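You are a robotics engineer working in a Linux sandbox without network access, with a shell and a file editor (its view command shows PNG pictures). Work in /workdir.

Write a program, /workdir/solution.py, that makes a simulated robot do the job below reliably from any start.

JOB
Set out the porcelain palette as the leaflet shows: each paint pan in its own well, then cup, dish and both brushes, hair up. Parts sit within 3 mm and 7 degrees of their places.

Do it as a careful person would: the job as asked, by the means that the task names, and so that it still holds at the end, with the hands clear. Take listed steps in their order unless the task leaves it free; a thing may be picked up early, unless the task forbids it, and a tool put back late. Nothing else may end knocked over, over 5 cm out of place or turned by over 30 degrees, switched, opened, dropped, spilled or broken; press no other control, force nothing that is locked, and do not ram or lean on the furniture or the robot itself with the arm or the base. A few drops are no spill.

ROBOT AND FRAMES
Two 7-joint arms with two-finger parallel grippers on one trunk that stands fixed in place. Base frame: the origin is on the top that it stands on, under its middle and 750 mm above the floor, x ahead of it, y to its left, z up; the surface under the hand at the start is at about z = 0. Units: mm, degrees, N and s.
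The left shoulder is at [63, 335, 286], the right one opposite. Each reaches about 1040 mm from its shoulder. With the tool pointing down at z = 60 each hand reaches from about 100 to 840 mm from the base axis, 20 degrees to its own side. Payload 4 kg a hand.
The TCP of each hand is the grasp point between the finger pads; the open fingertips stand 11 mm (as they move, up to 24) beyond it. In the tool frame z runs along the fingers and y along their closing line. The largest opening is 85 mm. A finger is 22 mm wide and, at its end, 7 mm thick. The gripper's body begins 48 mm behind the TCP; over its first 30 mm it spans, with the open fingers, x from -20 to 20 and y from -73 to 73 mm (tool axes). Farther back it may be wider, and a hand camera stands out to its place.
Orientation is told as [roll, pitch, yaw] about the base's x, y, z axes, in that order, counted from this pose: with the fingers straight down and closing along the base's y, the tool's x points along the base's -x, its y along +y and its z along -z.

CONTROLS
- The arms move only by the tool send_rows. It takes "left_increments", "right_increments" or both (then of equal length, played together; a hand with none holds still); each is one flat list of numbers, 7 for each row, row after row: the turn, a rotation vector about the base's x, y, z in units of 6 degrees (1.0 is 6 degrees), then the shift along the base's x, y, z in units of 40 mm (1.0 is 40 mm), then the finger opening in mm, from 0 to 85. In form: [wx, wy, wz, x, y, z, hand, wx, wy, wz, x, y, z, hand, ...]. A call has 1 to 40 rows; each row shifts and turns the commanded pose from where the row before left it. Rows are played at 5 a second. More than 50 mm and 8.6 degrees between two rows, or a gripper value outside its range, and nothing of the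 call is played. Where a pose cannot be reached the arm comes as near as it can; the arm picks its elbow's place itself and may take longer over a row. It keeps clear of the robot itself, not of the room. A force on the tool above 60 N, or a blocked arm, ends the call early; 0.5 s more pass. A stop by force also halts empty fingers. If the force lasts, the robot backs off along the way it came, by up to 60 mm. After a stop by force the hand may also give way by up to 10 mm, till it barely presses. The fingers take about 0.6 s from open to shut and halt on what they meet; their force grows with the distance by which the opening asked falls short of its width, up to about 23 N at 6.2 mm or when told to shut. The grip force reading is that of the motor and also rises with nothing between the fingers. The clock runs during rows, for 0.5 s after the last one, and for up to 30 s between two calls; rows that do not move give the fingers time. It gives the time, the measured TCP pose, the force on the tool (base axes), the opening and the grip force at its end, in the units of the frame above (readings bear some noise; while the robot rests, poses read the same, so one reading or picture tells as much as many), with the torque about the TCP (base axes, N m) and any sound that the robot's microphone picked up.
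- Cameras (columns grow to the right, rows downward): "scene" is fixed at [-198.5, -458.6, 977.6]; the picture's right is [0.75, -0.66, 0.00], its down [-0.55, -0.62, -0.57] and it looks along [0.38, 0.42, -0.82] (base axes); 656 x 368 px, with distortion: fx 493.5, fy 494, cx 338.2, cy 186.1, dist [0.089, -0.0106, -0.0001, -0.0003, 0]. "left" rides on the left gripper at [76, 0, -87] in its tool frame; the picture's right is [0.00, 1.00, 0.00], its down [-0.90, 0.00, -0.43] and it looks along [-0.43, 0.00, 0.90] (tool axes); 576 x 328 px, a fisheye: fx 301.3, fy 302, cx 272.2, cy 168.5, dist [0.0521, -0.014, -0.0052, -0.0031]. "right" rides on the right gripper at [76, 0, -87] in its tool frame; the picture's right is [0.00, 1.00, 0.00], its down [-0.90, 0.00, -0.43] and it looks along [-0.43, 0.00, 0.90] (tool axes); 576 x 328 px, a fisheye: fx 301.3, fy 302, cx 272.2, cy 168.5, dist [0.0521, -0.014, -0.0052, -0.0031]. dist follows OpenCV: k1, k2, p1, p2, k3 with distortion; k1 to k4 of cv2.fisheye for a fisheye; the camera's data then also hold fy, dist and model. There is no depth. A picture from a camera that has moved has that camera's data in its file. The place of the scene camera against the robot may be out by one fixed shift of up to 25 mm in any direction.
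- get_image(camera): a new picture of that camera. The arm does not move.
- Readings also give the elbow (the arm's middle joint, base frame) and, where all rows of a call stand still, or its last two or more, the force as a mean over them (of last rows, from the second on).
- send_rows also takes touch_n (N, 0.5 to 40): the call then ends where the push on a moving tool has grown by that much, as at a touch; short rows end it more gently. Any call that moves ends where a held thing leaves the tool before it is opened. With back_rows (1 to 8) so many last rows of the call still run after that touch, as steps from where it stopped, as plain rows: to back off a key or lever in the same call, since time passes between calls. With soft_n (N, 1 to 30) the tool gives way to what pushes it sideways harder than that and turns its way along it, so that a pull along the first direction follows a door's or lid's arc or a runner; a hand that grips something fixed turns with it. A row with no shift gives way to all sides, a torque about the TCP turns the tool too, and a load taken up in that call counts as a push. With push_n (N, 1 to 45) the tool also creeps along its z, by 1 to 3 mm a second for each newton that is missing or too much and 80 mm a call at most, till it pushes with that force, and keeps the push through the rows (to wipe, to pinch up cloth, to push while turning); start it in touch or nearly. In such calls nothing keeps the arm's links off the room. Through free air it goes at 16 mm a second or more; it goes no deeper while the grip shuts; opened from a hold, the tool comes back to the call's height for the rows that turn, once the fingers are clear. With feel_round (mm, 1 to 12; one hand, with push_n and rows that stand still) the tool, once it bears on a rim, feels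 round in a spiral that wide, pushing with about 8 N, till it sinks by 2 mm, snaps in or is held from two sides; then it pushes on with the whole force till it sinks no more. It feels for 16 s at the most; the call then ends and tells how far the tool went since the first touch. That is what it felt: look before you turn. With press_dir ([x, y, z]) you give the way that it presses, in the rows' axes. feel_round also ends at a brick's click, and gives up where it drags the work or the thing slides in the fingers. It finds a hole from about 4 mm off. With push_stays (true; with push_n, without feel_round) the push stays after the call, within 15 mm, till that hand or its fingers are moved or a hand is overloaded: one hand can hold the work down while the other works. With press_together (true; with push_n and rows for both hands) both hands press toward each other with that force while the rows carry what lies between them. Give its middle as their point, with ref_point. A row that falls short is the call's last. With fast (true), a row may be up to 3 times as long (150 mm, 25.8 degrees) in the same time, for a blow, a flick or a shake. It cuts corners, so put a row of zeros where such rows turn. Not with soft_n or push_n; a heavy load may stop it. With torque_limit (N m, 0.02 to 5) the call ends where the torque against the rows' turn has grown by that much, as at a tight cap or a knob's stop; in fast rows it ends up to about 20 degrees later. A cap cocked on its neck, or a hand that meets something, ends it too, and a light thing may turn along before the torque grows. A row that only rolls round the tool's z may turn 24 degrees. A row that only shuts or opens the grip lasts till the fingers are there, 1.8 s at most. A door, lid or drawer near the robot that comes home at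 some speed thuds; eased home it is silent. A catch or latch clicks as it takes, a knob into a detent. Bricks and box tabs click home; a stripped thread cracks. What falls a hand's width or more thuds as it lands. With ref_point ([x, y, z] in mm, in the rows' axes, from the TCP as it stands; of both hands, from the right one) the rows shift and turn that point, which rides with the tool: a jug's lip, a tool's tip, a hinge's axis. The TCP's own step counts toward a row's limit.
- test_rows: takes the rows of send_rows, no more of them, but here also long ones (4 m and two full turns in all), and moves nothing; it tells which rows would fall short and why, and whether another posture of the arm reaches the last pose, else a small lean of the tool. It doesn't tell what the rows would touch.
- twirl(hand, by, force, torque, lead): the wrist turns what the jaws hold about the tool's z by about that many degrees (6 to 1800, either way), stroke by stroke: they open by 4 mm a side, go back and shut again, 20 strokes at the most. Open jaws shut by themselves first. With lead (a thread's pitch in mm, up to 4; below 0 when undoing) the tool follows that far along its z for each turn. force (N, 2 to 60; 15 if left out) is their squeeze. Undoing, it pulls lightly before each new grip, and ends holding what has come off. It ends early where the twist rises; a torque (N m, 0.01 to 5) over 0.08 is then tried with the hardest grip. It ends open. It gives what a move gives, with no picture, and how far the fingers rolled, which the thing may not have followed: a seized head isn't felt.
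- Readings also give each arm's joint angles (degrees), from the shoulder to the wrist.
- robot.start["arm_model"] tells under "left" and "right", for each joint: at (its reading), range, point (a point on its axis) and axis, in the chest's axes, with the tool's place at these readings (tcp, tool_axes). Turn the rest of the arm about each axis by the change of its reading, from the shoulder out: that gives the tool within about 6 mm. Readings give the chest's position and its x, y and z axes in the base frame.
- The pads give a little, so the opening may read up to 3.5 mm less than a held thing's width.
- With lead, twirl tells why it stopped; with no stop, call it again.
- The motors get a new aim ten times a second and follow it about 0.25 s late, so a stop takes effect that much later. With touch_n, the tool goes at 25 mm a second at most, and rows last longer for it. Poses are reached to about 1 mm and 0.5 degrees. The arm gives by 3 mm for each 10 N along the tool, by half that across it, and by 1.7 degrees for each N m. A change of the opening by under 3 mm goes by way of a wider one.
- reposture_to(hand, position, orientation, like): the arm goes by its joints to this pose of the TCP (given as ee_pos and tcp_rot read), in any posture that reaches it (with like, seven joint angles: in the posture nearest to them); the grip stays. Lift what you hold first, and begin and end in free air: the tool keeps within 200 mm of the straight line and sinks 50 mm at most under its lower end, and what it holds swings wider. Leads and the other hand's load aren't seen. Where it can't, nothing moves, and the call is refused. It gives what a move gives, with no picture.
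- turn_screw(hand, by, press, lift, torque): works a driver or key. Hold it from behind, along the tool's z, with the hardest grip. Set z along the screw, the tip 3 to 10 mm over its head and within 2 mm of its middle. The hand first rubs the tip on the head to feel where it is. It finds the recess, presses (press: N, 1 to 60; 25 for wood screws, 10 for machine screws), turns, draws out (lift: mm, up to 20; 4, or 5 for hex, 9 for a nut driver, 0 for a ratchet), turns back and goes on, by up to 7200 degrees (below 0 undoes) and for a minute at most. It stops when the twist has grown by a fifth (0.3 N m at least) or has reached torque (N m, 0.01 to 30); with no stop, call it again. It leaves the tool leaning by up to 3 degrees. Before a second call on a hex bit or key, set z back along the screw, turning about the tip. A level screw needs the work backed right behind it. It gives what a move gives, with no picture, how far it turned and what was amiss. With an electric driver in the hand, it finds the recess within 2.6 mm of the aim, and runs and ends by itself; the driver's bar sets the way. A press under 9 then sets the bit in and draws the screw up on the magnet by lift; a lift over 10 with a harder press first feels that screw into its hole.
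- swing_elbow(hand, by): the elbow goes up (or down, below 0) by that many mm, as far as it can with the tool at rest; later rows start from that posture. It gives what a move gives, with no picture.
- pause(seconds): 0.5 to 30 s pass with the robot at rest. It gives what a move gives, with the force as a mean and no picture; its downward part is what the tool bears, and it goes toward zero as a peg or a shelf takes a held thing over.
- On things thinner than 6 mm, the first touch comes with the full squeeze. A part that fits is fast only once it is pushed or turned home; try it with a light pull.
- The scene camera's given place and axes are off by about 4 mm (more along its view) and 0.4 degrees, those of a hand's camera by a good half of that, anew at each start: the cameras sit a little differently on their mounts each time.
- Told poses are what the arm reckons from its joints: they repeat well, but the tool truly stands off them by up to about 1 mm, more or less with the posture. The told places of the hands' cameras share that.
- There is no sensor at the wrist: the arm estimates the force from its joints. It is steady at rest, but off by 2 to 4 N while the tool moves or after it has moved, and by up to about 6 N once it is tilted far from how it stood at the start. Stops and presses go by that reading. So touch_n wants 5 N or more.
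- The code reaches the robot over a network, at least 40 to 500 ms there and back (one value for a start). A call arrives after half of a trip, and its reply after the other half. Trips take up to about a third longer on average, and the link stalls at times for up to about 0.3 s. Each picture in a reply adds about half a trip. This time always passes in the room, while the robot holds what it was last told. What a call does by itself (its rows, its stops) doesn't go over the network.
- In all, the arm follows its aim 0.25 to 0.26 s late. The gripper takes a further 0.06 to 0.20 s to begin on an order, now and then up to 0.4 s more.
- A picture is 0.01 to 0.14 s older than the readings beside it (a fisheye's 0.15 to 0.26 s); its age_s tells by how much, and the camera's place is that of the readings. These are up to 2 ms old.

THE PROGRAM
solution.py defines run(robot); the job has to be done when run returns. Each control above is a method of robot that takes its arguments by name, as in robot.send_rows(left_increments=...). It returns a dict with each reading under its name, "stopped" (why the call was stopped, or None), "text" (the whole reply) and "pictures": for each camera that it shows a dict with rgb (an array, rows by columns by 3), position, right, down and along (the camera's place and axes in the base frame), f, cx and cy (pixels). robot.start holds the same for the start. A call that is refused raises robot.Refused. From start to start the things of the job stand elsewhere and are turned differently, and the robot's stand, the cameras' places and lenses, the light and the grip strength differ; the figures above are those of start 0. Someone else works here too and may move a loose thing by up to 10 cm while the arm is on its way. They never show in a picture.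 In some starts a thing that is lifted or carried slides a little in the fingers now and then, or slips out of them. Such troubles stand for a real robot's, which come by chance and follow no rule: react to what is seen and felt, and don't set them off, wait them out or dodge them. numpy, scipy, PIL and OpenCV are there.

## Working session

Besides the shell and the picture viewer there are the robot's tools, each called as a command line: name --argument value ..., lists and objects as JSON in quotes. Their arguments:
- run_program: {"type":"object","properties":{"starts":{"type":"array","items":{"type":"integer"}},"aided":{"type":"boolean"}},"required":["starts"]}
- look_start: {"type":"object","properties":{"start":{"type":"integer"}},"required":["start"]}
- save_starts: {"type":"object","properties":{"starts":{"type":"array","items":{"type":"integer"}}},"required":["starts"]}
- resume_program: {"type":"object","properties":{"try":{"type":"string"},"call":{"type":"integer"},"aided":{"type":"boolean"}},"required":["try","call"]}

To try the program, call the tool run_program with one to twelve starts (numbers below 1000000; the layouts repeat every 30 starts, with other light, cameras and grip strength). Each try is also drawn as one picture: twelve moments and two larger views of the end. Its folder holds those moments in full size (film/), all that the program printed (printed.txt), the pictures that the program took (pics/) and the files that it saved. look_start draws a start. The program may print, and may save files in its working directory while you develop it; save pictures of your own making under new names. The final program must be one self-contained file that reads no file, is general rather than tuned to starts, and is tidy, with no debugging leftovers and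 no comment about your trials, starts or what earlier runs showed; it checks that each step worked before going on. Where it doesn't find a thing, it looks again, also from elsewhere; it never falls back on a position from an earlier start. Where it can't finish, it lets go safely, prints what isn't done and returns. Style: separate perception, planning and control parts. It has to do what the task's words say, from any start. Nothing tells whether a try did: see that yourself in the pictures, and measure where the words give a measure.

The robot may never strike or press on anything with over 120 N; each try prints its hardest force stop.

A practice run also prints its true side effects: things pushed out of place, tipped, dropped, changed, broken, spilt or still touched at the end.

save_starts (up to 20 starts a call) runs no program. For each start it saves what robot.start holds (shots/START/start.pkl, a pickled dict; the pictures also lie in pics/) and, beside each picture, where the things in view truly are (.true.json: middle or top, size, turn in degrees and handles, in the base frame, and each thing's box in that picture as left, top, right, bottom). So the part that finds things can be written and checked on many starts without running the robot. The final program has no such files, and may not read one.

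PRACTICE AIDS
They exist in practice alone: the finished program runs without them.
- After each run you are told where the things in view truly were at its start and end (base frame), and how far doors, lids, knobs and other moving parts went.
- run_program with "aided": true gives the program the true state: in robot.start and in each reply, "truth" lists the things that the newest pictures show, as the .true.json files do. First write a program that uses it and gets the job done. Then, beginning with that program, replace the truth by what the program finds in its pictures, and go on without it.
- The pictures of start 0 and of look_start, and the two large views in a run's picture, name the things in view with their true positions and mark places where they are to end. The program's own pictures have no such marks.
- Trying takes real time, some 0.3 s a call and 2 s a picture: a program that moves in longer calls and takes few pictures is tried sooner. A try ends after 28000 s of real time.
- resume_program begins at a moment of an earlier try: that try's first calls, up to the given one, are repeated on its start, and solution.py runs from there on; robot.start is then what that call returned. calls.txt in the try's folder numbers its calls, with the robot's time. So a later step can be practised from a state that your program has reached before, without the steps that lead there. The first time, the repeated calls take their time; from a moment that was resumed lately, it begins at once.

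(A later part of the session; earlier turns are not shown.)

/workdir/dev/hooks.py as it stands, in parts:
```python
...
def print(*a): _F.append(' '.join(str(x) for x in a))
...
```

```bash
cd /workdir && cat dev/brief.py && python3 dev/brief.py 015
```

```text
import sys,glob,re
for d in sorted(glob.glob(f'/workdir/runs/{sys.argv[1]}_start*'),key=lambda d:int(d.split('start')[1])):
    L=open(d+'/log.txt').read().splitlines(); out=[]
    felt=sum(l.startswith('   felt') for l in L); touch=sum(l.startswith('   touch') for l in L)
    L=[l for l in L if 'as much as was asked' not in l]
    for i,l in enumerate(L):
        if l.startswith('Traceback'): out+=[x.strip()[:110] for x in L[i:] if 'solution.py' not in x and '^^' not in x and '~~' not in x][-7:-2]; break
        if re.match(r'[a-z ]+: ',l) and not l.startswith(' ') or any(k in l for k in ('STOP','SOUND','MOVED','Giving','Not parked','Not done','INJECT','stray pics')) or re.match(r'   seating .* (False|None)',l): out.append(l.strip()[:170])
    short=[]
    for o in out:
        if short and short[-1][0]==o: short[-1][1]+=1
        else: short.append([o,1])
    print(d.split('/')[-1],L[-1],f'felt {felt}/{touch}'); [print('    ',o,f'x{n}' if n>1 else '') for o,n in short]
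015_start72 END 803.3 16 cpu 47 felt 0/16
     seating yellow pan None pic 69 36 40 [ 0.14  0.73  0.38 -0.01 -0.    0.59] 
     seating grey pan False pic 69 18 38 [-2.24 -3.66  0.4  -0.02 -0.01 -0.25] 
     seating grey pan False pic 77 18 40 [-2.34 -3.65  0.63  0.   -0.03  0.34] 
     seating yellow pan None pic 85 27 27 [ 0.04  1.82  1.06  0.01 -0.01 -0.75] 
     seating orange pan False pic 85 29 32 [-0.83  2.2   1.04  0.01 -0.    0.52] 
     seating grey pan False pic 85 17 27 [-5.39 -3.53  1.09  0.   -0.03  1.41] 
     seating grey pan False pic 102 10 28 [-1.32 -3.63  0.68 -0.01  0.01 -0.79] 
015_start73 END 855.0 16 cpu 52 felt 2/16
     yellow pan: the fingers closed to 0.0 mm 
     MOVED pic 20 yellow paint pan [390.0, -356.0, 8.0] -54.0 -> [300.0, -336.0, 8.0] -53.0 0 
     stray pics [20, 21, 22] False share 0.0 true ([300.0, -336.0, 8.0], 0) 
     seating grey pan False pic 75 12 32 [-2.35 -2.38  0.77 -0.06 -0.01  0.3 ] 
     seating grey pan False pic 83 10 24 [-2.58 -4.18  0.59 -0.04 -0.01 -1.8 ] 
     seating cup False pic 83 19 84 [ 0.66  0.1   0.5  -0.08 -0.    0.  ] 
     seating cup False pic 95 17 84 [ 0.42  0.52  0.29 -0.03  0.03  0.  ] 
     seating dish False pic 95 48 92 [0.1  0.39 0.25 0.01 0.06 0.31] 
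     seating grey pan None pic 114 2 21 [ 0.03 -2.56  0.81 -0.05  0.01  0.34] 
     seating cup False pic 114 21 84 [-0.16  0.26  0.75 -0.07  0.02  0.  ] 
     seating dish False pic 114 50 92 [ 0.   -0.31  0.73 -0.03  0.03 -0.29] 
015_start74 END 703.1 16 cpu 42 felt 1/16
     seating pink pan None pic 88 16 21 [-0.33  0.51  0.86 -0.06 -0.01 -0.5 ] 
015_start75 END 762.9 16 cpu 46 felt 0/16
     brown pan: the fingers closed to 0.0 mm 
     MOVED pic 58 brown paint pan [187.0, 160.0, 8.0] -168.0 -> [163.0, 254.0, 8.0] -170.0 0 
     stray pics [58, 59, 60] False share 0.09 true ([163.0, 254.0, 8.0], 0) 
     seating cup False pic 84 24 84 [-0.47 -0.63  0.18 -0.01  0.03  0.  ] 
     seating black brush None pic 96 0 0 [-0.   -0.    0.25  0.01 -0.01  0.  ] 
015_start76 END 736.9 16 cpu 45 felt 0/16
     brown pan: the fingers closed to 0.0 mm 
     MOVED pic 59 brown paint pan [172.0, -23.0, 8.0] -68.0 -> [263.0, -45.0, 8.0] -79.0 0 
     stray pics [59, 60, 61] False share 0.07 true ([263.0, -45.0, 8.0], 0) 
     seating black brush None pic 93 0 0 [ 0.01  0.    0.19 -0.    0.02  0.  ] 
015_start77 END 865.2 16 cpu 45 felt 0/16
     pink pan: the fingers closed to 0.0 mm 
     MOVED pic 32 pink paint pan [208.0, 288.0, 8.0] -172.0 -> [164.0, 339.0, 8.0] -175.0 0 
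     stray pics [32, 33, 34] False share 0.0 true ([164.0, 339.0, 8.0], 0) 
     pink pan: it isn't where it was seen 
     seating black brush None pic 93 11 12 [ 0.01 -0.26  0.23  0.52 -0.04  0.  ] 
015_start78 END 850.4 16 cpu 54 felt 1/16
     STOP right 172.8 stopped in row 13 (right hand): the held thing left the tool; the commanded pose is now the measured one [184.9  231.    80.2   49.43 -19.9 ] 0.0 
     orange pan: it slipped from the fingers 
     stray pics [27, 28, 29] False share 0.43 true ([142.0, 240.0, 8.0], 0) 
     black pan: the fingers closed to 0.0 mm 
     MOVED pic 73 black paint pan [215.0, 244.0, 8.0] 137.0 -> [288.0, 299.0, 8.0] 138.0 0 
     stray pics [73, 74, 75] False share 0.15 true ([288.0, 299.0, 8.0], 0) 
     seating yellow pan False pic 86 18 29 [ 1.48  2.04  0.42 -0.05  0.06 -0.29] 
     seating cup False pic 86 19 84 [-0.67 -0.38  0.39 -0.03  0.05  0.  ] 
     seating teal pan False pic 97 20 40 [ 1.21  1.85  0.43 -0.02  0.03  0.  ] 
     seating cup False pic 97 17 84 [-0.7  -0.48  0.43 -0.01  0.03  0.  ] 
     seating yellow pan False pic 112 17 30 [ 1.47  1.8   0.2  -0.03  0.04  0.24] 
     seating pink pan None pic 112 6 13 [ 0.31  0.76  0.13 -0.03  0.04 -0.02] 
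     seating teal pan False pic 112 18 40 [-1.36  2.08  0.19 -0.04  0.03  0.19] 
     seating ochre pan None pic 112 7 12 [ 0.59  0.    0.19 -0.04  0.04 -0.13] 
     seating grey pan None pic 112 12 17 [ 0.04  0.01  0.13 -0.03  0.04  0.16] 
     seating cup False pic 112 28 84 [-0.6   0.52  0.16 -0.01  0.04 -0.  ] 
015_start79 END 779.4 16 cpu 45 felt 0/16
     purple pan: the fingers closed to 0.0 mm 
     MOVED pic 36 purple paint pan [374.0, 164.0, 8.0] 129.0 -> [291.0, 168.0, 8.0] 117.0 0 
     stray pics [36, 37, 38] False share 0.01 true ([291.0, 168.0, 8.0], 0) 
     seating black brush None pic 91 20 20 [ 0.16  0.07 -0.46 -0.48  0.41 -0.  ] 
015_start80 END 609.5 16 cpu 42 felt 0/16
     seating yellow pan False pic 78 14 40 [ 0.57  0.02  0.3  -0.03  0.01 -1.11] 
     seating black brush None pic 90 6 6 [ 0.01  0.05  0.19  0.65 -0.08 -0.  ] 
015_start81 END 696.5 16 cpu 49 felt 1/16
     purple pan: the fingers closed to 0.0 mm 
     MOVED pic 37 purple paint pan [469.0, 227.0, 8.0] 51.0 -> [434.0, 316.0, 8.0] 53.0 0 
     stray pics [37, 38, 39] False share 0.0 true ([434.0, 316.0, 8.0], 0) 
     STOP left 475.4 stopped in row 12 (left hand): the held thing left the tool; the commanded pose is now the measured one [375.5 105.9  83.3 -49.1  -0.3] 0.0 
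     black pan: it slipped from the fingers 
     stray pics [75, 76, 77] False share 0.68 true ([383.0, 207.0, 8.0], 0) 
     seating black brush None pic 101 21 21 [-0.12 -0.6   0.33  0.01 -0.05  0.  ] 
015_start82 END 646.9 16 cpu 42 felt 0/16
     MOVED pic 12 porcelain palette [374.0, -15.0, 23.0] -96.0 -> [346.0, 37.0, 23.0] -96.0 0 
     seating yellow pan None pic 72 27 40 [ 0.64  0.85  0.8  -0.06  0.   -1.34] 
     seating grey pan False pic 72 16 23 [-0.19  3.67  0.79 -0.07  0.   -0.97] 
     seating yellow pan None pic 89 26 40 [ 0.71  0.71  0.64 -0.04 -0.   -0.09] 
     seating black brush None pic 89 0 0 [-0.    0.01  0.6  -0.03 -0.   -0.  ] 
015_start92 END 626.8 16 cpu 43 felt 0/16
     seating dish False pic 77 50 92 [ 0.37  0.01  0.55 -0.03 -0.03 -0.4 ] 
     seating pink pan None pic 89 9 9 [ 0.12  0.77  0.47 -0.02  0.02 -0.21] 
```

```bash
cd /workdir && ls runs/015_start72 runs/015_start72/film | head -40 && cat > dev/sheet.py <<'EOF'
import sys,glob,cv2,numpy as np
ims=[]
for d in sorted(glob.glob(f'/workdir/runs/{sys.argv[1]}_start*'),key=lambda d:int(d.split('start')[1])):
    f=sorted(glob.glob(d+'/pics/*.png'),key=lambda p:int(p.split('/')[-1].split('_')[0]))[-1]
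    im=cv2.imread(f); im=cv2.resize(im,(576,328)); cv2.putText(im,d.split('/')[-1],(5,18),0,0.6,(0,255,255),2); ims.append(im)
while len(ims)%3: ims.append(ims[0]*0)
cv2.imwrite('/workdir/view/a.png',np.vstack([np.hstack(ims[i:i+3]) for i in range(0,len(ims),3)]))
EOF
python3 dev/sheet.py 015
```

```text
runs/015_start72:
calls.txt
film
film.png
log.pkl
log.txt
pics
printed.txt
solution.py

runs/015_start72/film:
00_0s.png
01_35s.png
02_76s.png
03_102s.png
04_140s.png
05_203s.png
06_254s.png
07_353s.png
08_437s.png
09_539s.png
10_742s.png
11_809s.png
```

View /workdir/view/a.png

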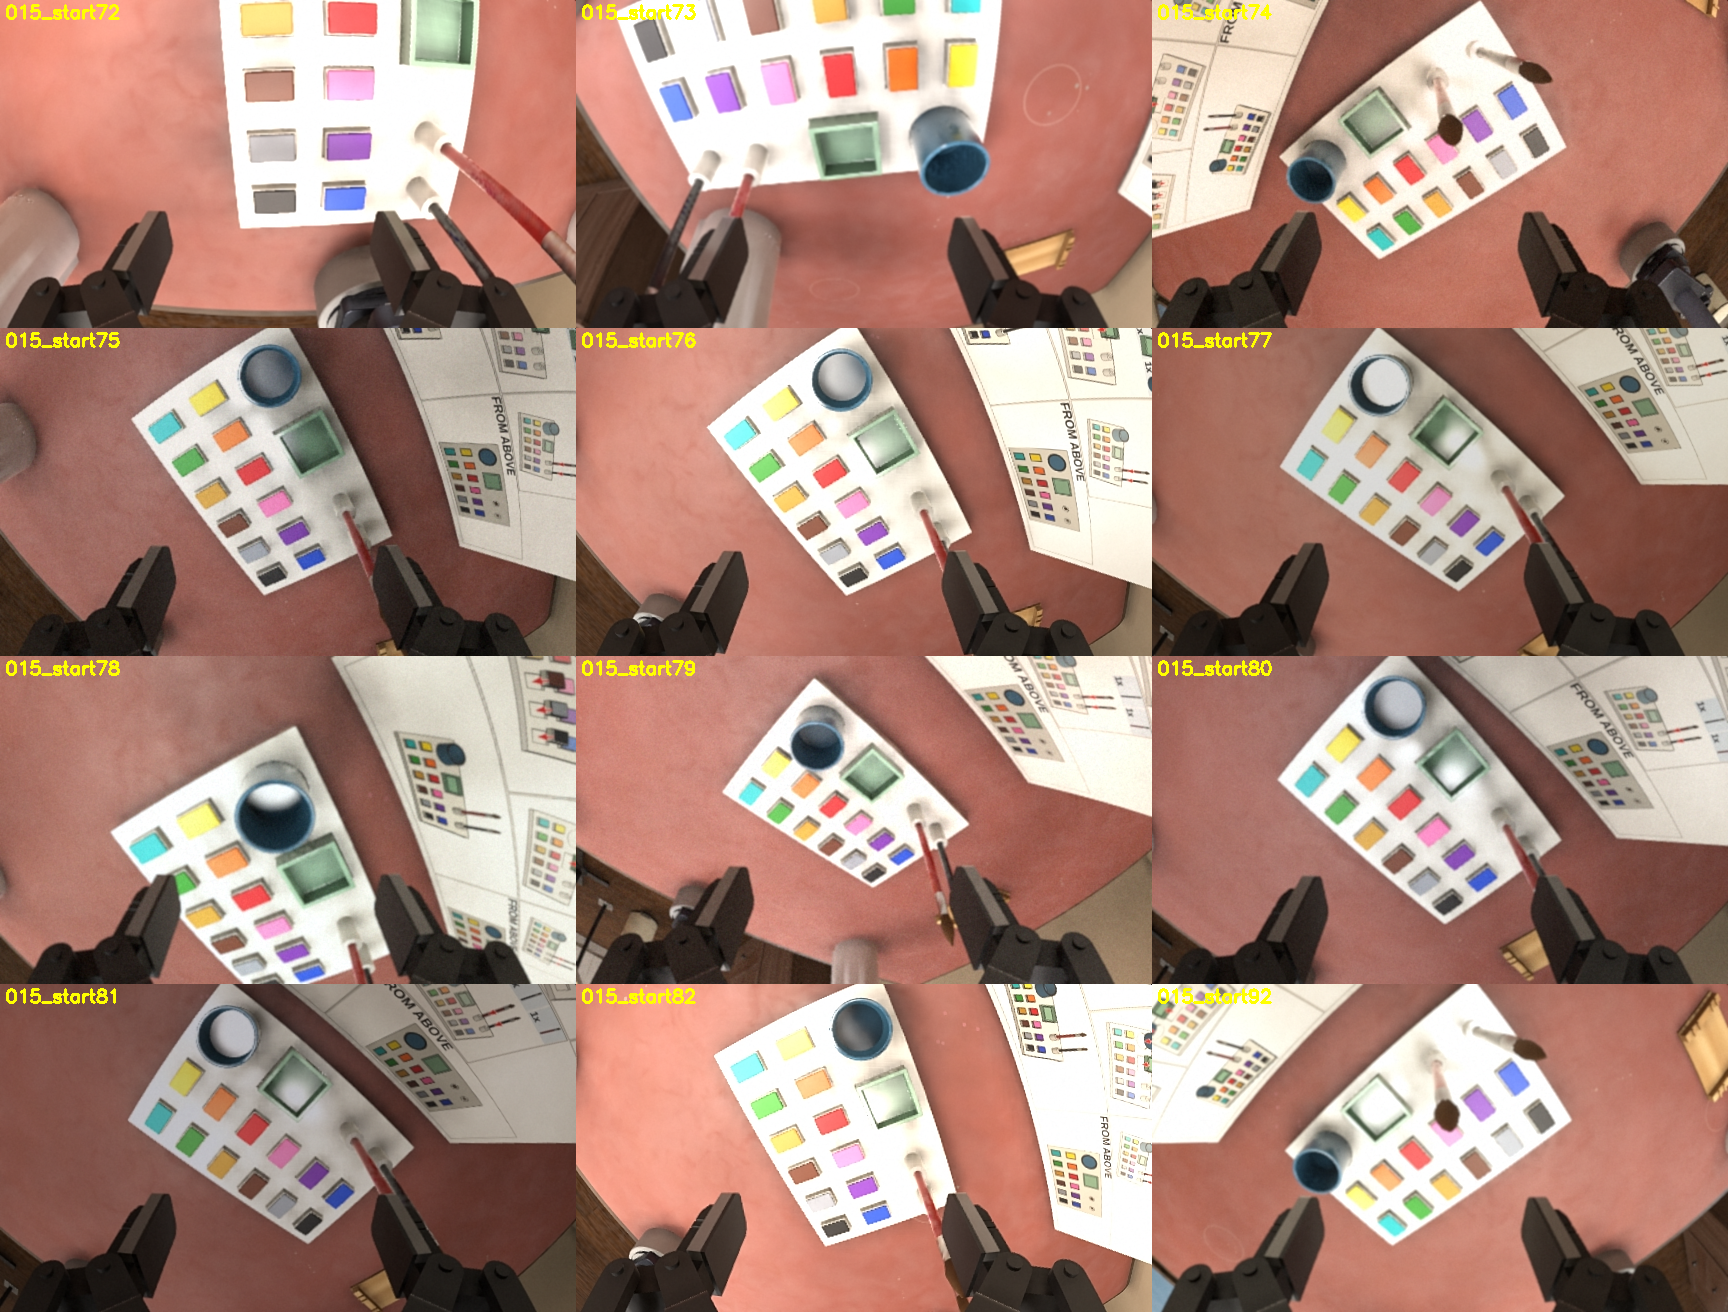

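```bash
cd /workdir && python3 -c "
import cv2,glob
f=sorted(glob.glob('runs/015_start75/film/*.png'))[-1]; print(f,cv2.imread(f).shape, cv2.imread('runs/015_start75/film.png').shape)"
```

```text
runs/015_start75/film/11_763s.png (400, 640, 3) (1000, 1280, 3)
```

View /workdir/runs/015_start75/film.png

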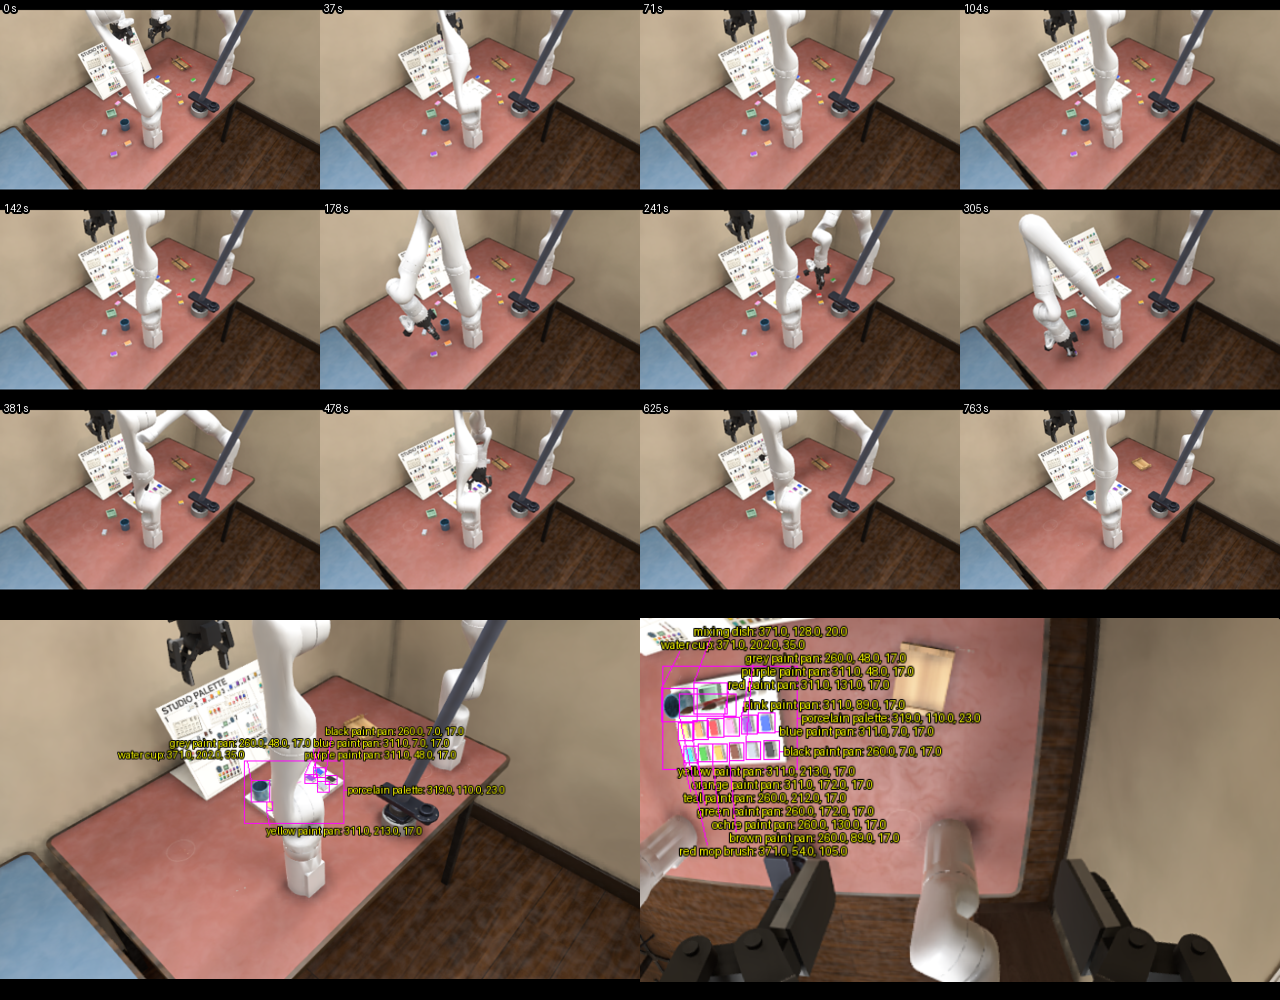

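```bash
cd /workdir && cat src/50_planning.py
```

```text
# ----------------------------------------------------------------------------
# Planning
# ----------------------------------------------------------------------------
# The fingers always close along a level line, so five numbers, a stance, give the tool's pose:
# x, y and z of the TCP, the bearing of the camera's side, and the lean of the fingers toward it.

HOVER_DISTANCE = 70.0
LIFT = 52.0  # clears all that stands on the table
WAITING_HEIGHTS = {PAN: LIFT, CUP: LIFT, DISH: 66.0, BRUSH: 54.0}
BRUSH_GRIP_AT = 65.0
GRIP_HEIGHTS = {PAN: 7.5, DISH: 9.0, CUP: 28.0}


def tool_axes(stances):
    bearing, lean = np.radians(np.asarray(stances, float)[..., 3:]).T
    ahead = np.stack([np.cos(bearing), np.sin(bearing), 0 * bearing], -1)
    cosine, sine = np.cos(lean)[..., None], np.sin(lean)[..., None]
    return np.stack([cosine * ahead + sine * Z, np.cross(ahead, Z), sine * ahead - cosine * Z], -1)


def tool_pose(stance):
    return make_pose(stance[:3], tool_axes(stance))


def stance_of(pose, side):
    """The stance nearest to a pose, its bearing within half a turn of the arm's own."""
    ahead = unit(np.cross(Z, pose[:3, 1]))
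    outward = bearing_of(pose[:3, 3] - WRIST_TO_TCP * pose[:3, 2] - SHOULDERS[side])
    lean = math.degrees(math.atan2(pose[:3, 2] @ ahead, -pose[2, 2]))
    return np.array([*pose[:3, 3], outward + wrap(bearing_of(ahead) - outward), lean])


def raised(stance, height):
    return stance + np.array([0, 0, height, 0, 0])


def backed_off(stance, distance):
    return stance - np.r_[tool_axes(stance)[:, 2] * distance, 0, 0]


def stance_with_camera_over(point, height, bearing, lean):
    """A stance from which the hand's camera, at a height over a point, has it in the middle of its picture."""
    axes = tool_axes([0, 0, 0, bearing, lean])
    sight = axes @ (-0.36, 0, 0.93)
    return np.r_[point + sight * height / sight[2] - axes @ (76, 0, -87), bearing, lean]


def parking_stance(side):
    return np.array([340.0, SIDES[side] * 320.0, 500.0, 0.0, 0.0])


def survey_stances(side):
    """Stances from which one hand's camera sees its half of the table."""
    mirror = (1, SIDES[side], 1, SIDES[side], 1)
    return np.array([(330, 325, 330, 10, 0), (500, 320, 330, 0, 0), (480, 60, 330, -20, 0),
                     (320, 100, 330, -40, 0), (330, 260, 330, 80, 0)], float) * mirror


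def search_points(table, first):
    """Points to look at for a lost part: round a likely place, then all over the table."""
    (_, right), (far, left) = table
    points = [np.array([x, y, 0]) for x in np.arange(120, far - 80, 170) for y in np.arange(right + 120, left, 190)]
    if first is None:
        return sorted(points, key=lambda point: point[1])
    return [first * (1, 1, 0)] * 3 + sorted(points, key=lambda point: np.linalg.norm(point - first))


def in_steps(stances, length, angle):
    """A path cut into steps of at most that length and angle, without its first stance."""
    steps = []
    for start, end in zip(stances, stances[1:]):
        change = end - start
        count = math.ceil(max(np.linalg.norm(change[:3]) / length, np.linalg.norm(change[3:]) / angle, 1e-6))
        steps += [start + change * step / count for step in range(1, count + 1)]
    return np.array(steps)


def arm_posture(side, stances):
    """The wrist, and the elbow when it stands upright, for each stance."""
    wrist = stances[:, :3] - WRIST_TO_TCP * tool_axes(stances)[:, :, 2]
    span = np.linalg.norm(wrist - SHOULDERS[side], axis=1, keepdims=True)
    toward = (wrist - SHOULDERS[side]) / span
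    along = np.minimum((span ** 2 + UPPER_ARM ** 2 - FOREARM ** 2) / (2 * span), UPPER_ARM)
    upward = unit(Z - toward * toward[:, 2:])
    return wrist, SHOULDERS[side] + toward * along + upward * np.sqrt(UPPER_ARM ** 2 - along ** 2)


def strain(side, stances):
    """How near each stance takes the arm to its limits: 0 is at ease, over 1 is out of range."""
    stances = np.atleast_2d(stances)
    wrist, elbow = arm_posture(side, stances)
    _, closing, fingers = tool_axes(stances).transpose(2, 0, 1)
    reach, forearm = wrist - SHOULDERS[side], unit(wrist - elbow)
    span = np.linalg.norm(reach, axis=1)
    outward = signed_angles(X, reach * (1, 1, 0), Z)
    hinge = unit(np.cross(forearm, fingers))
    bend = signed_angles(forearm, fingers, hinge)
    forearm_roll = signed_angles(unit(np.cross(Z, reach)), hinge, forearm)
    hand_roll = signed_angles(hinge, -closing, fingers)
    return np.max([0 * span, (320 - span) / 58, (span - 640) / 75, (bend - 92) / 20,
                   (np.abs(hand_roll) * np.minimum(bend / 25, 1) - 115) / 50,
                   (np.abs(wrap(forearm_roll + hand_roll)) - 90) / 55,
                   (np.abs(stances[:, 3] - outward) - 90) / 60, (np.abs(outward) - 90) / 30], 0)


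def hand_balls(opening):
    """Balls (x, y, z, radius) that fill the hand and its camera up to the wrist, in the tool's frame."""
    tip, gap = fingertip(opening), opening / 2
    finger = [(x, gap + 3.5, tip - back, 3.5) for x in (-7.5, 0, 7.5) for back in (3.5, 11, 19)]
    finger += [(x, gap + out, tip - back, radius) for x in (-5, 5)
               for out, back, radius in ((6, 29, 9), (13, 45, 15), (19, 62, 20))]
    finger.append((0, 28 + gap / 3, -72, 28))
    body = [(0, 0, -85, 42), (0, 0, -125, 48), (45, 0, -112, 30), (80, 0, -97, 34), (42, 0, -165, 46)]
    body += [(0, 0, -back, 52) for back in (170, 215, 260, WRIST_TO_TCP)]
    return np.array(finger + [(x, -y, z, radius) for x, y, z, radius in finger] + body)


def load_balls(kind, held):
    """Points all over a held thing, as balls without size."""
    x, y, z = kind.size
    spans = [np.linspace(low, high, math.ceil((high - low) / 20) + 1)
             for low, high in ((-x / 2, x / 2), (-y / 2, y / 2), (0, z))]
    points = carry(held, list(itertools.product(*spans)))
    return np.c_[points, np.zeros(len(points))]


@dataclass(eq=False)
class Grasp:
    """A hand on a part: its stance, the width between the pads, and the part's pose in the tool."""
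    part: Part
    side: str
    stance: np.ndarray
    width: float
    held: np.ndarray
    cost: float
    opening: float

    @property
    def hover(self):
        return backed_off(self.stance, HOVER_DISTANCE)

    @property
    def balls(self):
        return np.r_[hand_balls(self.width), load_balls(self.part.kind, self.held)]

    def waiting(self, release):
        """The stance over a release at which the part is clear of the palette and is looked at."""
        pose = tool_pose(release) @ self.held
        above = raised(release, max(WAITING_HEIGHTS[self.part.kind] - pose[2, 3], 30))
        return backed_off(above, 60) if self.part.kind is BRUSH and tilt_of(pose) < 25 else above

    def upright_lean(self):
        """The hand's lean at which the part stands upright."""
        return math.degrees(math.atan2(self.held[0, 2], -self.held[2, 2]))

    def righting(self):
        """The lean for letting a fallen part go, and the cost of choosing this grasp for it.

        The part is to come to rest as it should, or else on a face a quarter turn nearer to that.
        If neither can be had, it is carried as it lies to where there is more room.
        """
        lean = self.stance[4]
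        to_go, cost = wrap(self.upright_lean() - lean), self.cost
        if self.part.kind is BRUSH or abs(to_go) > 110:
            to_go -= math.copysign(90, to_go)
            cost += 3 * (self.width < max(self.part.kind.size[:2]))
        reached = float(np.clip(lean + to_go, -30, 50))
        short = abs(lean + to_go - reached)
        return (reached, cost + (reached / 35) ** 2 + (short / 10) ** 2) if short < 26 else (lean, self.cost + 50)

    def is_like(self, other):
        return self.side == other.side and np.abs(self.stance - other.stance).max() < 6

    def tool_for_upright(self, goal, bearing):
        """The tool's pose, at a bearing, that stands the part upright at a goal."""
        axes = tool_axes([0, 0, 0, bearing, self.upright_lean()])
        return make_pose(place_of(goal) - axes @ place_of(self.held), axes)

    def stance_for(self, goal, now):
        """The stance near the present one that puts the part at a goal."""
        kind = self.part.kind
        if kind is BRUSH and goal[2, 2] > 0.9:
            return stance_of(self.tool_for_upright(goal, now[3]), self.side)
        turns = {CUP: [yaw_of(inverse(goal) @ tool_pose(now) @ self.held)], BRUSH: [0]}.get(kind, kind.same_at)
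        poses = [goal @ turn(Z * angle) @ inverse(self.held) for angle in turns]
        stance = min((stance_of(pose, self.side) for pose in poses), key=lambda stance: abs(stance[3] - now[3]))
        stance[:3] += place_of(goal) - place_of(tool_pose(stance) @ self.held)
        return stance


@dataclass
class Move:
    """A part's way from a grasp to a release, either in its seat or at a halt on the table."""
    grasp: Grasp
    release: np.ndarray
    course: list
    seats: bool


def centred(held, kind):
    """A part's pose in the tool once the closing fingers have centred and squared it."""
    across = held[1, :3] * (1, 1, 0) if kind in (BRUSH, CUP) else np.round(held[1, :3])
    now = held[:3, :3] @ unit(across)
    grip = carry(held, Z * (BRUSH_GRIP_AT if kind is BRUSH else kind.size[2] / 2))
    square = turn(unit(np.cross(now, Y)) * angle_between(now, Y))
    return shift(grip[0], 0, grip[2]) @ square @ shift(*-grip) @ held


def grip_stance(point, corner_height, bearing, lean, width):
    """The stance that has the pads on a point, with their lowest corner at a height."""
    axes = tool_axes([0, 0, 0, bearing, lean])
    tip = np.r_[point[:2], corner_height + FINGER_WIDTH / 2 * abs(axes[2, 0])]
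    tip += unit(np.cross(Z, axes[:, 1])) * np.clip(lean / 5, -6, 6)
    return np.r_[tip - axes[:, 2] * fingertip(width), bearing, lean]


def ways_to_grip(part, for_table):
    """Stances, widths and costs of the ways to grip a part, to seat it or to set it on the table."""
    if part.kind is BRUSH:
        point, hair = carry(part.pose, Z * BRUSH_GRIP_AT), bearing_of(part.pose[:3, 2])
        corner = max(point[2] - (3.0 if for_table else 9.5), 1.2)
        for (bearing, sign), lean in itertools.product(((hair, -1), (hair + 180, 1)), (30, 22, 38, 45)):
            yield (grip_stance(point, corner, bearing, sign * lean, BRUSH.size[0]), BRUSH.size[0],
                   abs(lean - 30) / 30 + (sign > 0))
        return
    if part.astray:
        yield from ways_to_grip_stray(part)
        return
    corner = part.pose[2, 3] + (GRIP_HEIGHTS[part.kind] if not for_table or part.kind is CUP else 2.5)
    leans = (0, 10, -10, 20, -20) + ((25, -25, 30, -30, 35, -35, 40, -40, 50) if for_table else ())
    for quarter, lean in itertools.product(np.arange(0, 4, 1 / 3 if part.kind is CUP else 1), leans):
        width = part.kind.size[1 - int(quarter) % 2]
        stance = grip_stance(place_of(part.pose), corner, yaw_of(part.pose) + 90 * quarter, lean, width)
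        yield stance, width, (lean / 15) ** 2 + 0.5 * (width > min(part.kind.size[:2]))


def ways_to_grip_stray(part):
    """The same for a pan, cup or dish in any pose: the fingers close across walls that stand about plumb."""
    if part.kind is CUP:
        lines = [unit(np.cross(part.pose[:3, 2], Z + 0.1 * side)) for side in (X, Y, -X, -Y)]
    else:
        lines = part.pose[:3, :2].T
    middle = part.middle()
    for line, width in zip(lines, itertools.cycle(part.kind.size[:2])):
        for sign, lean, above in itertools.product((1, -1), (0, 15, -15, 25, -25, -32, 40, 50), (-5.5, -0.5, 3.0)):
            if abs(line[2]) < 0.45:
                stance = grip_stance(middle, middle[2] + above, bearing_of(np.cross(Z, sign * line)), lean, width)
                yield stance, width, (lean / 35) ** 2 + 6 * abs(line[2]) + above / 6


class Planner:
    """Chooses grasps, releases and routes for one part among the present obstacles."""

    def __init__(self, world, part=None):
        self.world, self.part = world, part
        boxes = world.obstacles(apart_from=part)
        self.middles = np.array([box.pose[:3, 3] for box in boxes])
        self.axes = np.array([box.pose[:3, :3] for box in boxes])
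        self.halves = np.array([box.half for box in boxes])
        self.paddings = np.array([[box.padding] for box in boxes])

    def distances(self, points):
        """How far each point is from the nearest obstacle."""
        excess = np.abs((points.reshape(1, -1, 3) - self.middles[:, None]) @ self.axes) - self.halves[:, None]
        return (np.linalg.norm(np.maximum(excess, 0), axis=2) - self.paddings).min(0).reshape(points.shape[:-1])

    def clearance(self, stances, balls):
        stances = np.atleast_2d(stances)
        points = stances[:, None, :3] + balls[:, :3] @ tool_axes(stances).transpose(0, 2, 1)
        return float((self.distances(points) - balls[:, 3]).min())

    def can_slide(self, side, stance, opening):
        """Whether the open hand can go to and from a stance along its fingers."""
        way = np.array([backed_off(stance, distance) for distance in (0, 8, 20, 40, HOVER_DISTANCE)])
        return strain(side, way).max() <= 1 and self.clearance(way, hand_balls(opening)) > 0.8

    def grasps(self, part, stances_now, for_table=False):
        """The grasps that the arms can make, the easiest first."""
        found = []
        for (stance, width, cost), side in itertools.product(ways_to_grip(part, for_table), SIDES):
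            pose = tool_pose(stance)
            stance = stance_of(pose, side)
            effort = strain(side, stance)[0]
            if effort > 1:
                continue
            for narrowing, gap in enumerate((11, 7, 4.5)):
                if self.can_slide(side, stance, width + 2 * gap):
                    change = np.abs(backed_off(stance, HOVER_DISTANCE) - stances_now[side])
                    cost += 1.5 * effort ** 2 + 0.4 * narrowing ** 2 + 0.6 * min(change.sum() / 60, 1)
                    found.append(Grasp(part, side, stance, width, inverse(pose) @ part.pose, cost, width + 2 * gap))
                    break
        return sorted(found, key=lambda grasp: grasp.cost)

    def releases(self, grasp, goal):
        """Costs and stances at which a grasp can let its part go at a goal, the easiest first."""
        kind = grasp.part.kind
        if kind is BRUSH and goal[2, 2] > 0.9:
            poses = [grasp.tool_for_upright(goal, bearing) for bearing in ANY_TURN]
        else:
            turns = (0,) if kind is BRUSH else kind.same_at
            poses = [goal @ turn(Z * angle) @ inverse(grasp.held) for angle in turns]
        stances = np.array([stance_of(pose, grasp.side) for pose in poses])
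        efforts = strain(grasp.side, stances)
        costs = 1.5 * efforts ** 2 + np.abs(stances[:, 3] - grasp.stance[3]) / 200
        for index in np.argsort(costs):
            stance = stances[index]
            if (efforts[index] <= 1 and strain(grasp.side, grasp.waiting(stance))[0] <= 1
                    and self.can_slide(grasp.side, stance, release_opening(grasp.width))):
                yield costs[index], stance

    def transfers(self, grasps, goal):
        """Pairs of a grasp and a release that take a part to a goal, the easiest first."""
        found = []
        for grasp in grasps:
            if len(found) >= 3 and grasp.cost > min(cost for cost, _, _ in found):
                break
            found += [(grasp.cost + cost, grasp, stance)
                      for cost, stance in itertools.islice(self.releases(grasp, goal), 2)]
        return [(grasp, stance) for _, grasp, stance in sorted(found, key=lambda entry: entry[0])]

    def next_move(self, seat, stances_now, refused):
        """The easiest move that seats the part, or else one to a halt on the table; or None."""
        def grasps(for_table):
            return [grasp for grasp in self.grasps(self.part, stances_now, for_table)
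                    if not any(grasp.is_like(other) for other in refused)]

        if self.part.astray:
            return self.righting_move(grasps(True))
        for grasp, release in self.transfers(grasps(False), seat):
            if course := self.course(grasp, release):
                return Move(grasp, release, course, seats=True)
        choice = grasps(True)[:6]
        for spot in itertools.islice(self.free_spots(self.part.kind, (self.part.pose + seat)[:3, 3] / 2), 300):
            for grasp, release in self.transfers(choice, spot)[:1]:
                if (self.transfers(self.grasps(replace(self.part, pose=spot), stances_now), seat)
                        and (course := self.course(grasp, release))):
                    return Move(grasp, release, course, seats=False)
        return None

    def righting_move(self, grasps):
        """A move that takes a fallen part to open table and turns it the right way up, or None."""
        points = self.free_points(max(self.part.kind.size) / 2 + 40, (self.part.middle() + (340, 0, 0)) / 2)
        for grasp in sorted(grasps, key=lambda grasp: grasp.righting()[1])[:12]:
            lean, _ = grasp.righting()
            axes = tool_axes([0, 0, 0, 0, lean])
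            height = 1.5 - (grasp.balls[:, :3] @ axes[2] - grasp.balls[:, 3]).min()
            for point, turned in itertools.product(points[:30], (0, 30, -30, 60, -60, 100, -100)):
                release = stance_of(tool_pose(np.r_[point[:2], height, grasp.stance[3] + turned, lean]), grasp.side)
                if (strain(grasp.side, [release, grasp.waiting(release)]).max() < 0.9
                        and self.can_slide(grasp.side, release, release_opening(grasp.width))
                        and self.clearance(release, grasp.balls) > 1 and (course := self.course(grasp, release))):
                    return Move(grasp, release, course, seats=False)
        return None

    def course(self, grasp, release):
        """All stances from a grasp's hover to the retreat from a release, or None if there is no route."""
        lifted = raised(grasp.stance, LIFT)
        route = next(self.routes(grasp.side, lifted, grasp.waiting(release), grasp.balls), None)
        return route and [grasp.stance, lifted, *route, raised(release, 30), release,
                          backed_off(release, HOVER_DISTANCE)]

    def free_points(self, room, near):
        """Points on the table with that much room round them, the nearest first."""
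        step, height = 7.5, 6.0
        grid = level_grid((0, -600), (700, 601), step, height)
        free = ndimage.distance_transform_edt(self.distances(grid) > height - 0.1) * step > room
        points = grid[::4, ::4][free[::4, ::4]]
        points = points[(np.abs(points[:, :2] - (340, 0)) <= (160, 400)).all(1)]
        return points[np.argsort(np.linalg.norm(points[:, :2] - near[:2], axis=1))]

    def free_spots(self, kind, near):
        """Poses on open table where a part could wait, the nearest first."""
        for point in self.free_points(max(kind.size) / 2 + 30, near):
            for yaw in range(0, 360 if kind is BRUSH else 180, 180 if kind is CUP else 30):
                flat = flat_pose(*point[:2], 0, yaw)
                yield lying(flat, BRUSH.size[0] / 2) if kind is BRUSH else flat

    def viewpoints(self, side, point, height, spin, best_lean=5.0):
        """Stances from which a hand's camera looks at a point, with its wrist turned by about spin."""
        options, toward_middle = [], unit(np.r_[(380, SHOULDERS[side][1] / 2) - point[:2], 0])
        for bearing, lean, higher, inward in itertools.product(range(0, 360, 20), range(-30, 31, 15), (0, 70), (0, 70)):
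            aim = point + inward * toward_middle
            stance = stance_of(tool_pose(stance_with_camera_over(aim, height + higher, bearing, lean)), side)
            turned = stance[3] - bearing_of(stance[:3] - SHOULDERS[side])
            options.append((abs(turned - spin) / 40 + abs(lean - best_lean) / 25 + higher / 70 + inward / 50, stance))
        efforts = strain(side, np.array([stance for _, stance in options]))
        for index in np.argsort([cost for cost, _ in options] + efforts):
            stance = options[index][1]
            if efforts[index] < 0.9 and self.clearance(stance, hand_balls(FULL_OPENING)) > 20:
                yield stance

    def routes(self, side, start, goal, balls):
        """Clear paths from one stance to another: straight up, across, maybe by a waypoint, and down."""
        waypoints = [None] + list(level_grid((180, -360), (540, 361), 80.0, 0).reshape(-1, 3)[:, :2])
        ways = []
        for rise, waypoint in itertools.product((0, 30, 70, 130, 200), waypoints):
            floor = min(start[2], goal[2]) + rise
            across = [raised(stance, max(floor - stance[2], 0)) for stance in (start, goal)]
            if waypoint is not None:
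                first, second = (np.linalg.norm(stance[:2] - waypoint) for stance in across)
                middle = across[0] + (across[1] - across[0]) * first / (first + second + 1e-6)
                across.insert(1, np.r_[waypoint, middle[2:]])
            length = np.linalg.norm(np.diff(across, axis=0)[:, :3], axis=1).sum()
            ways.append((length + 3 * rise + 30 * (waypoint is not None), across))
        limit = max(1.05, strain(side, start)[0] + 0.05)
        room = min(7.0, self.clearance([raised(start, 100), raised(goal, 100)], balls) - 2)
        for _, across in sorted(ways, key=lambda way: way[0]):
            path = [start, *across, goal]
            if (strain(side, in_steps(path, 30, 15)).max() <= limit
                    and self.clearance(in_steps([across[0], *across], 60, 25), balls) > room
                    and self.clearance(in_steps(across, 12, 6), balls) > room):
                yield path[1:]


def aim_after_touch(target, eye, pose, kind, excess):
    """The target corrected for a part that met the rim so much higher than expected.

    A picture tells the direction of a part well and its distance badly, so the part truly is
    that much lower along the line of sight.
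    """
    sight = carry(pose, Z * kind.size[2]) - eye
    return target + np.r_[sight / sight[2] * np.clip(excess, -2, 2), 0, 0]


def release_opening(width):
    return width + 9
```

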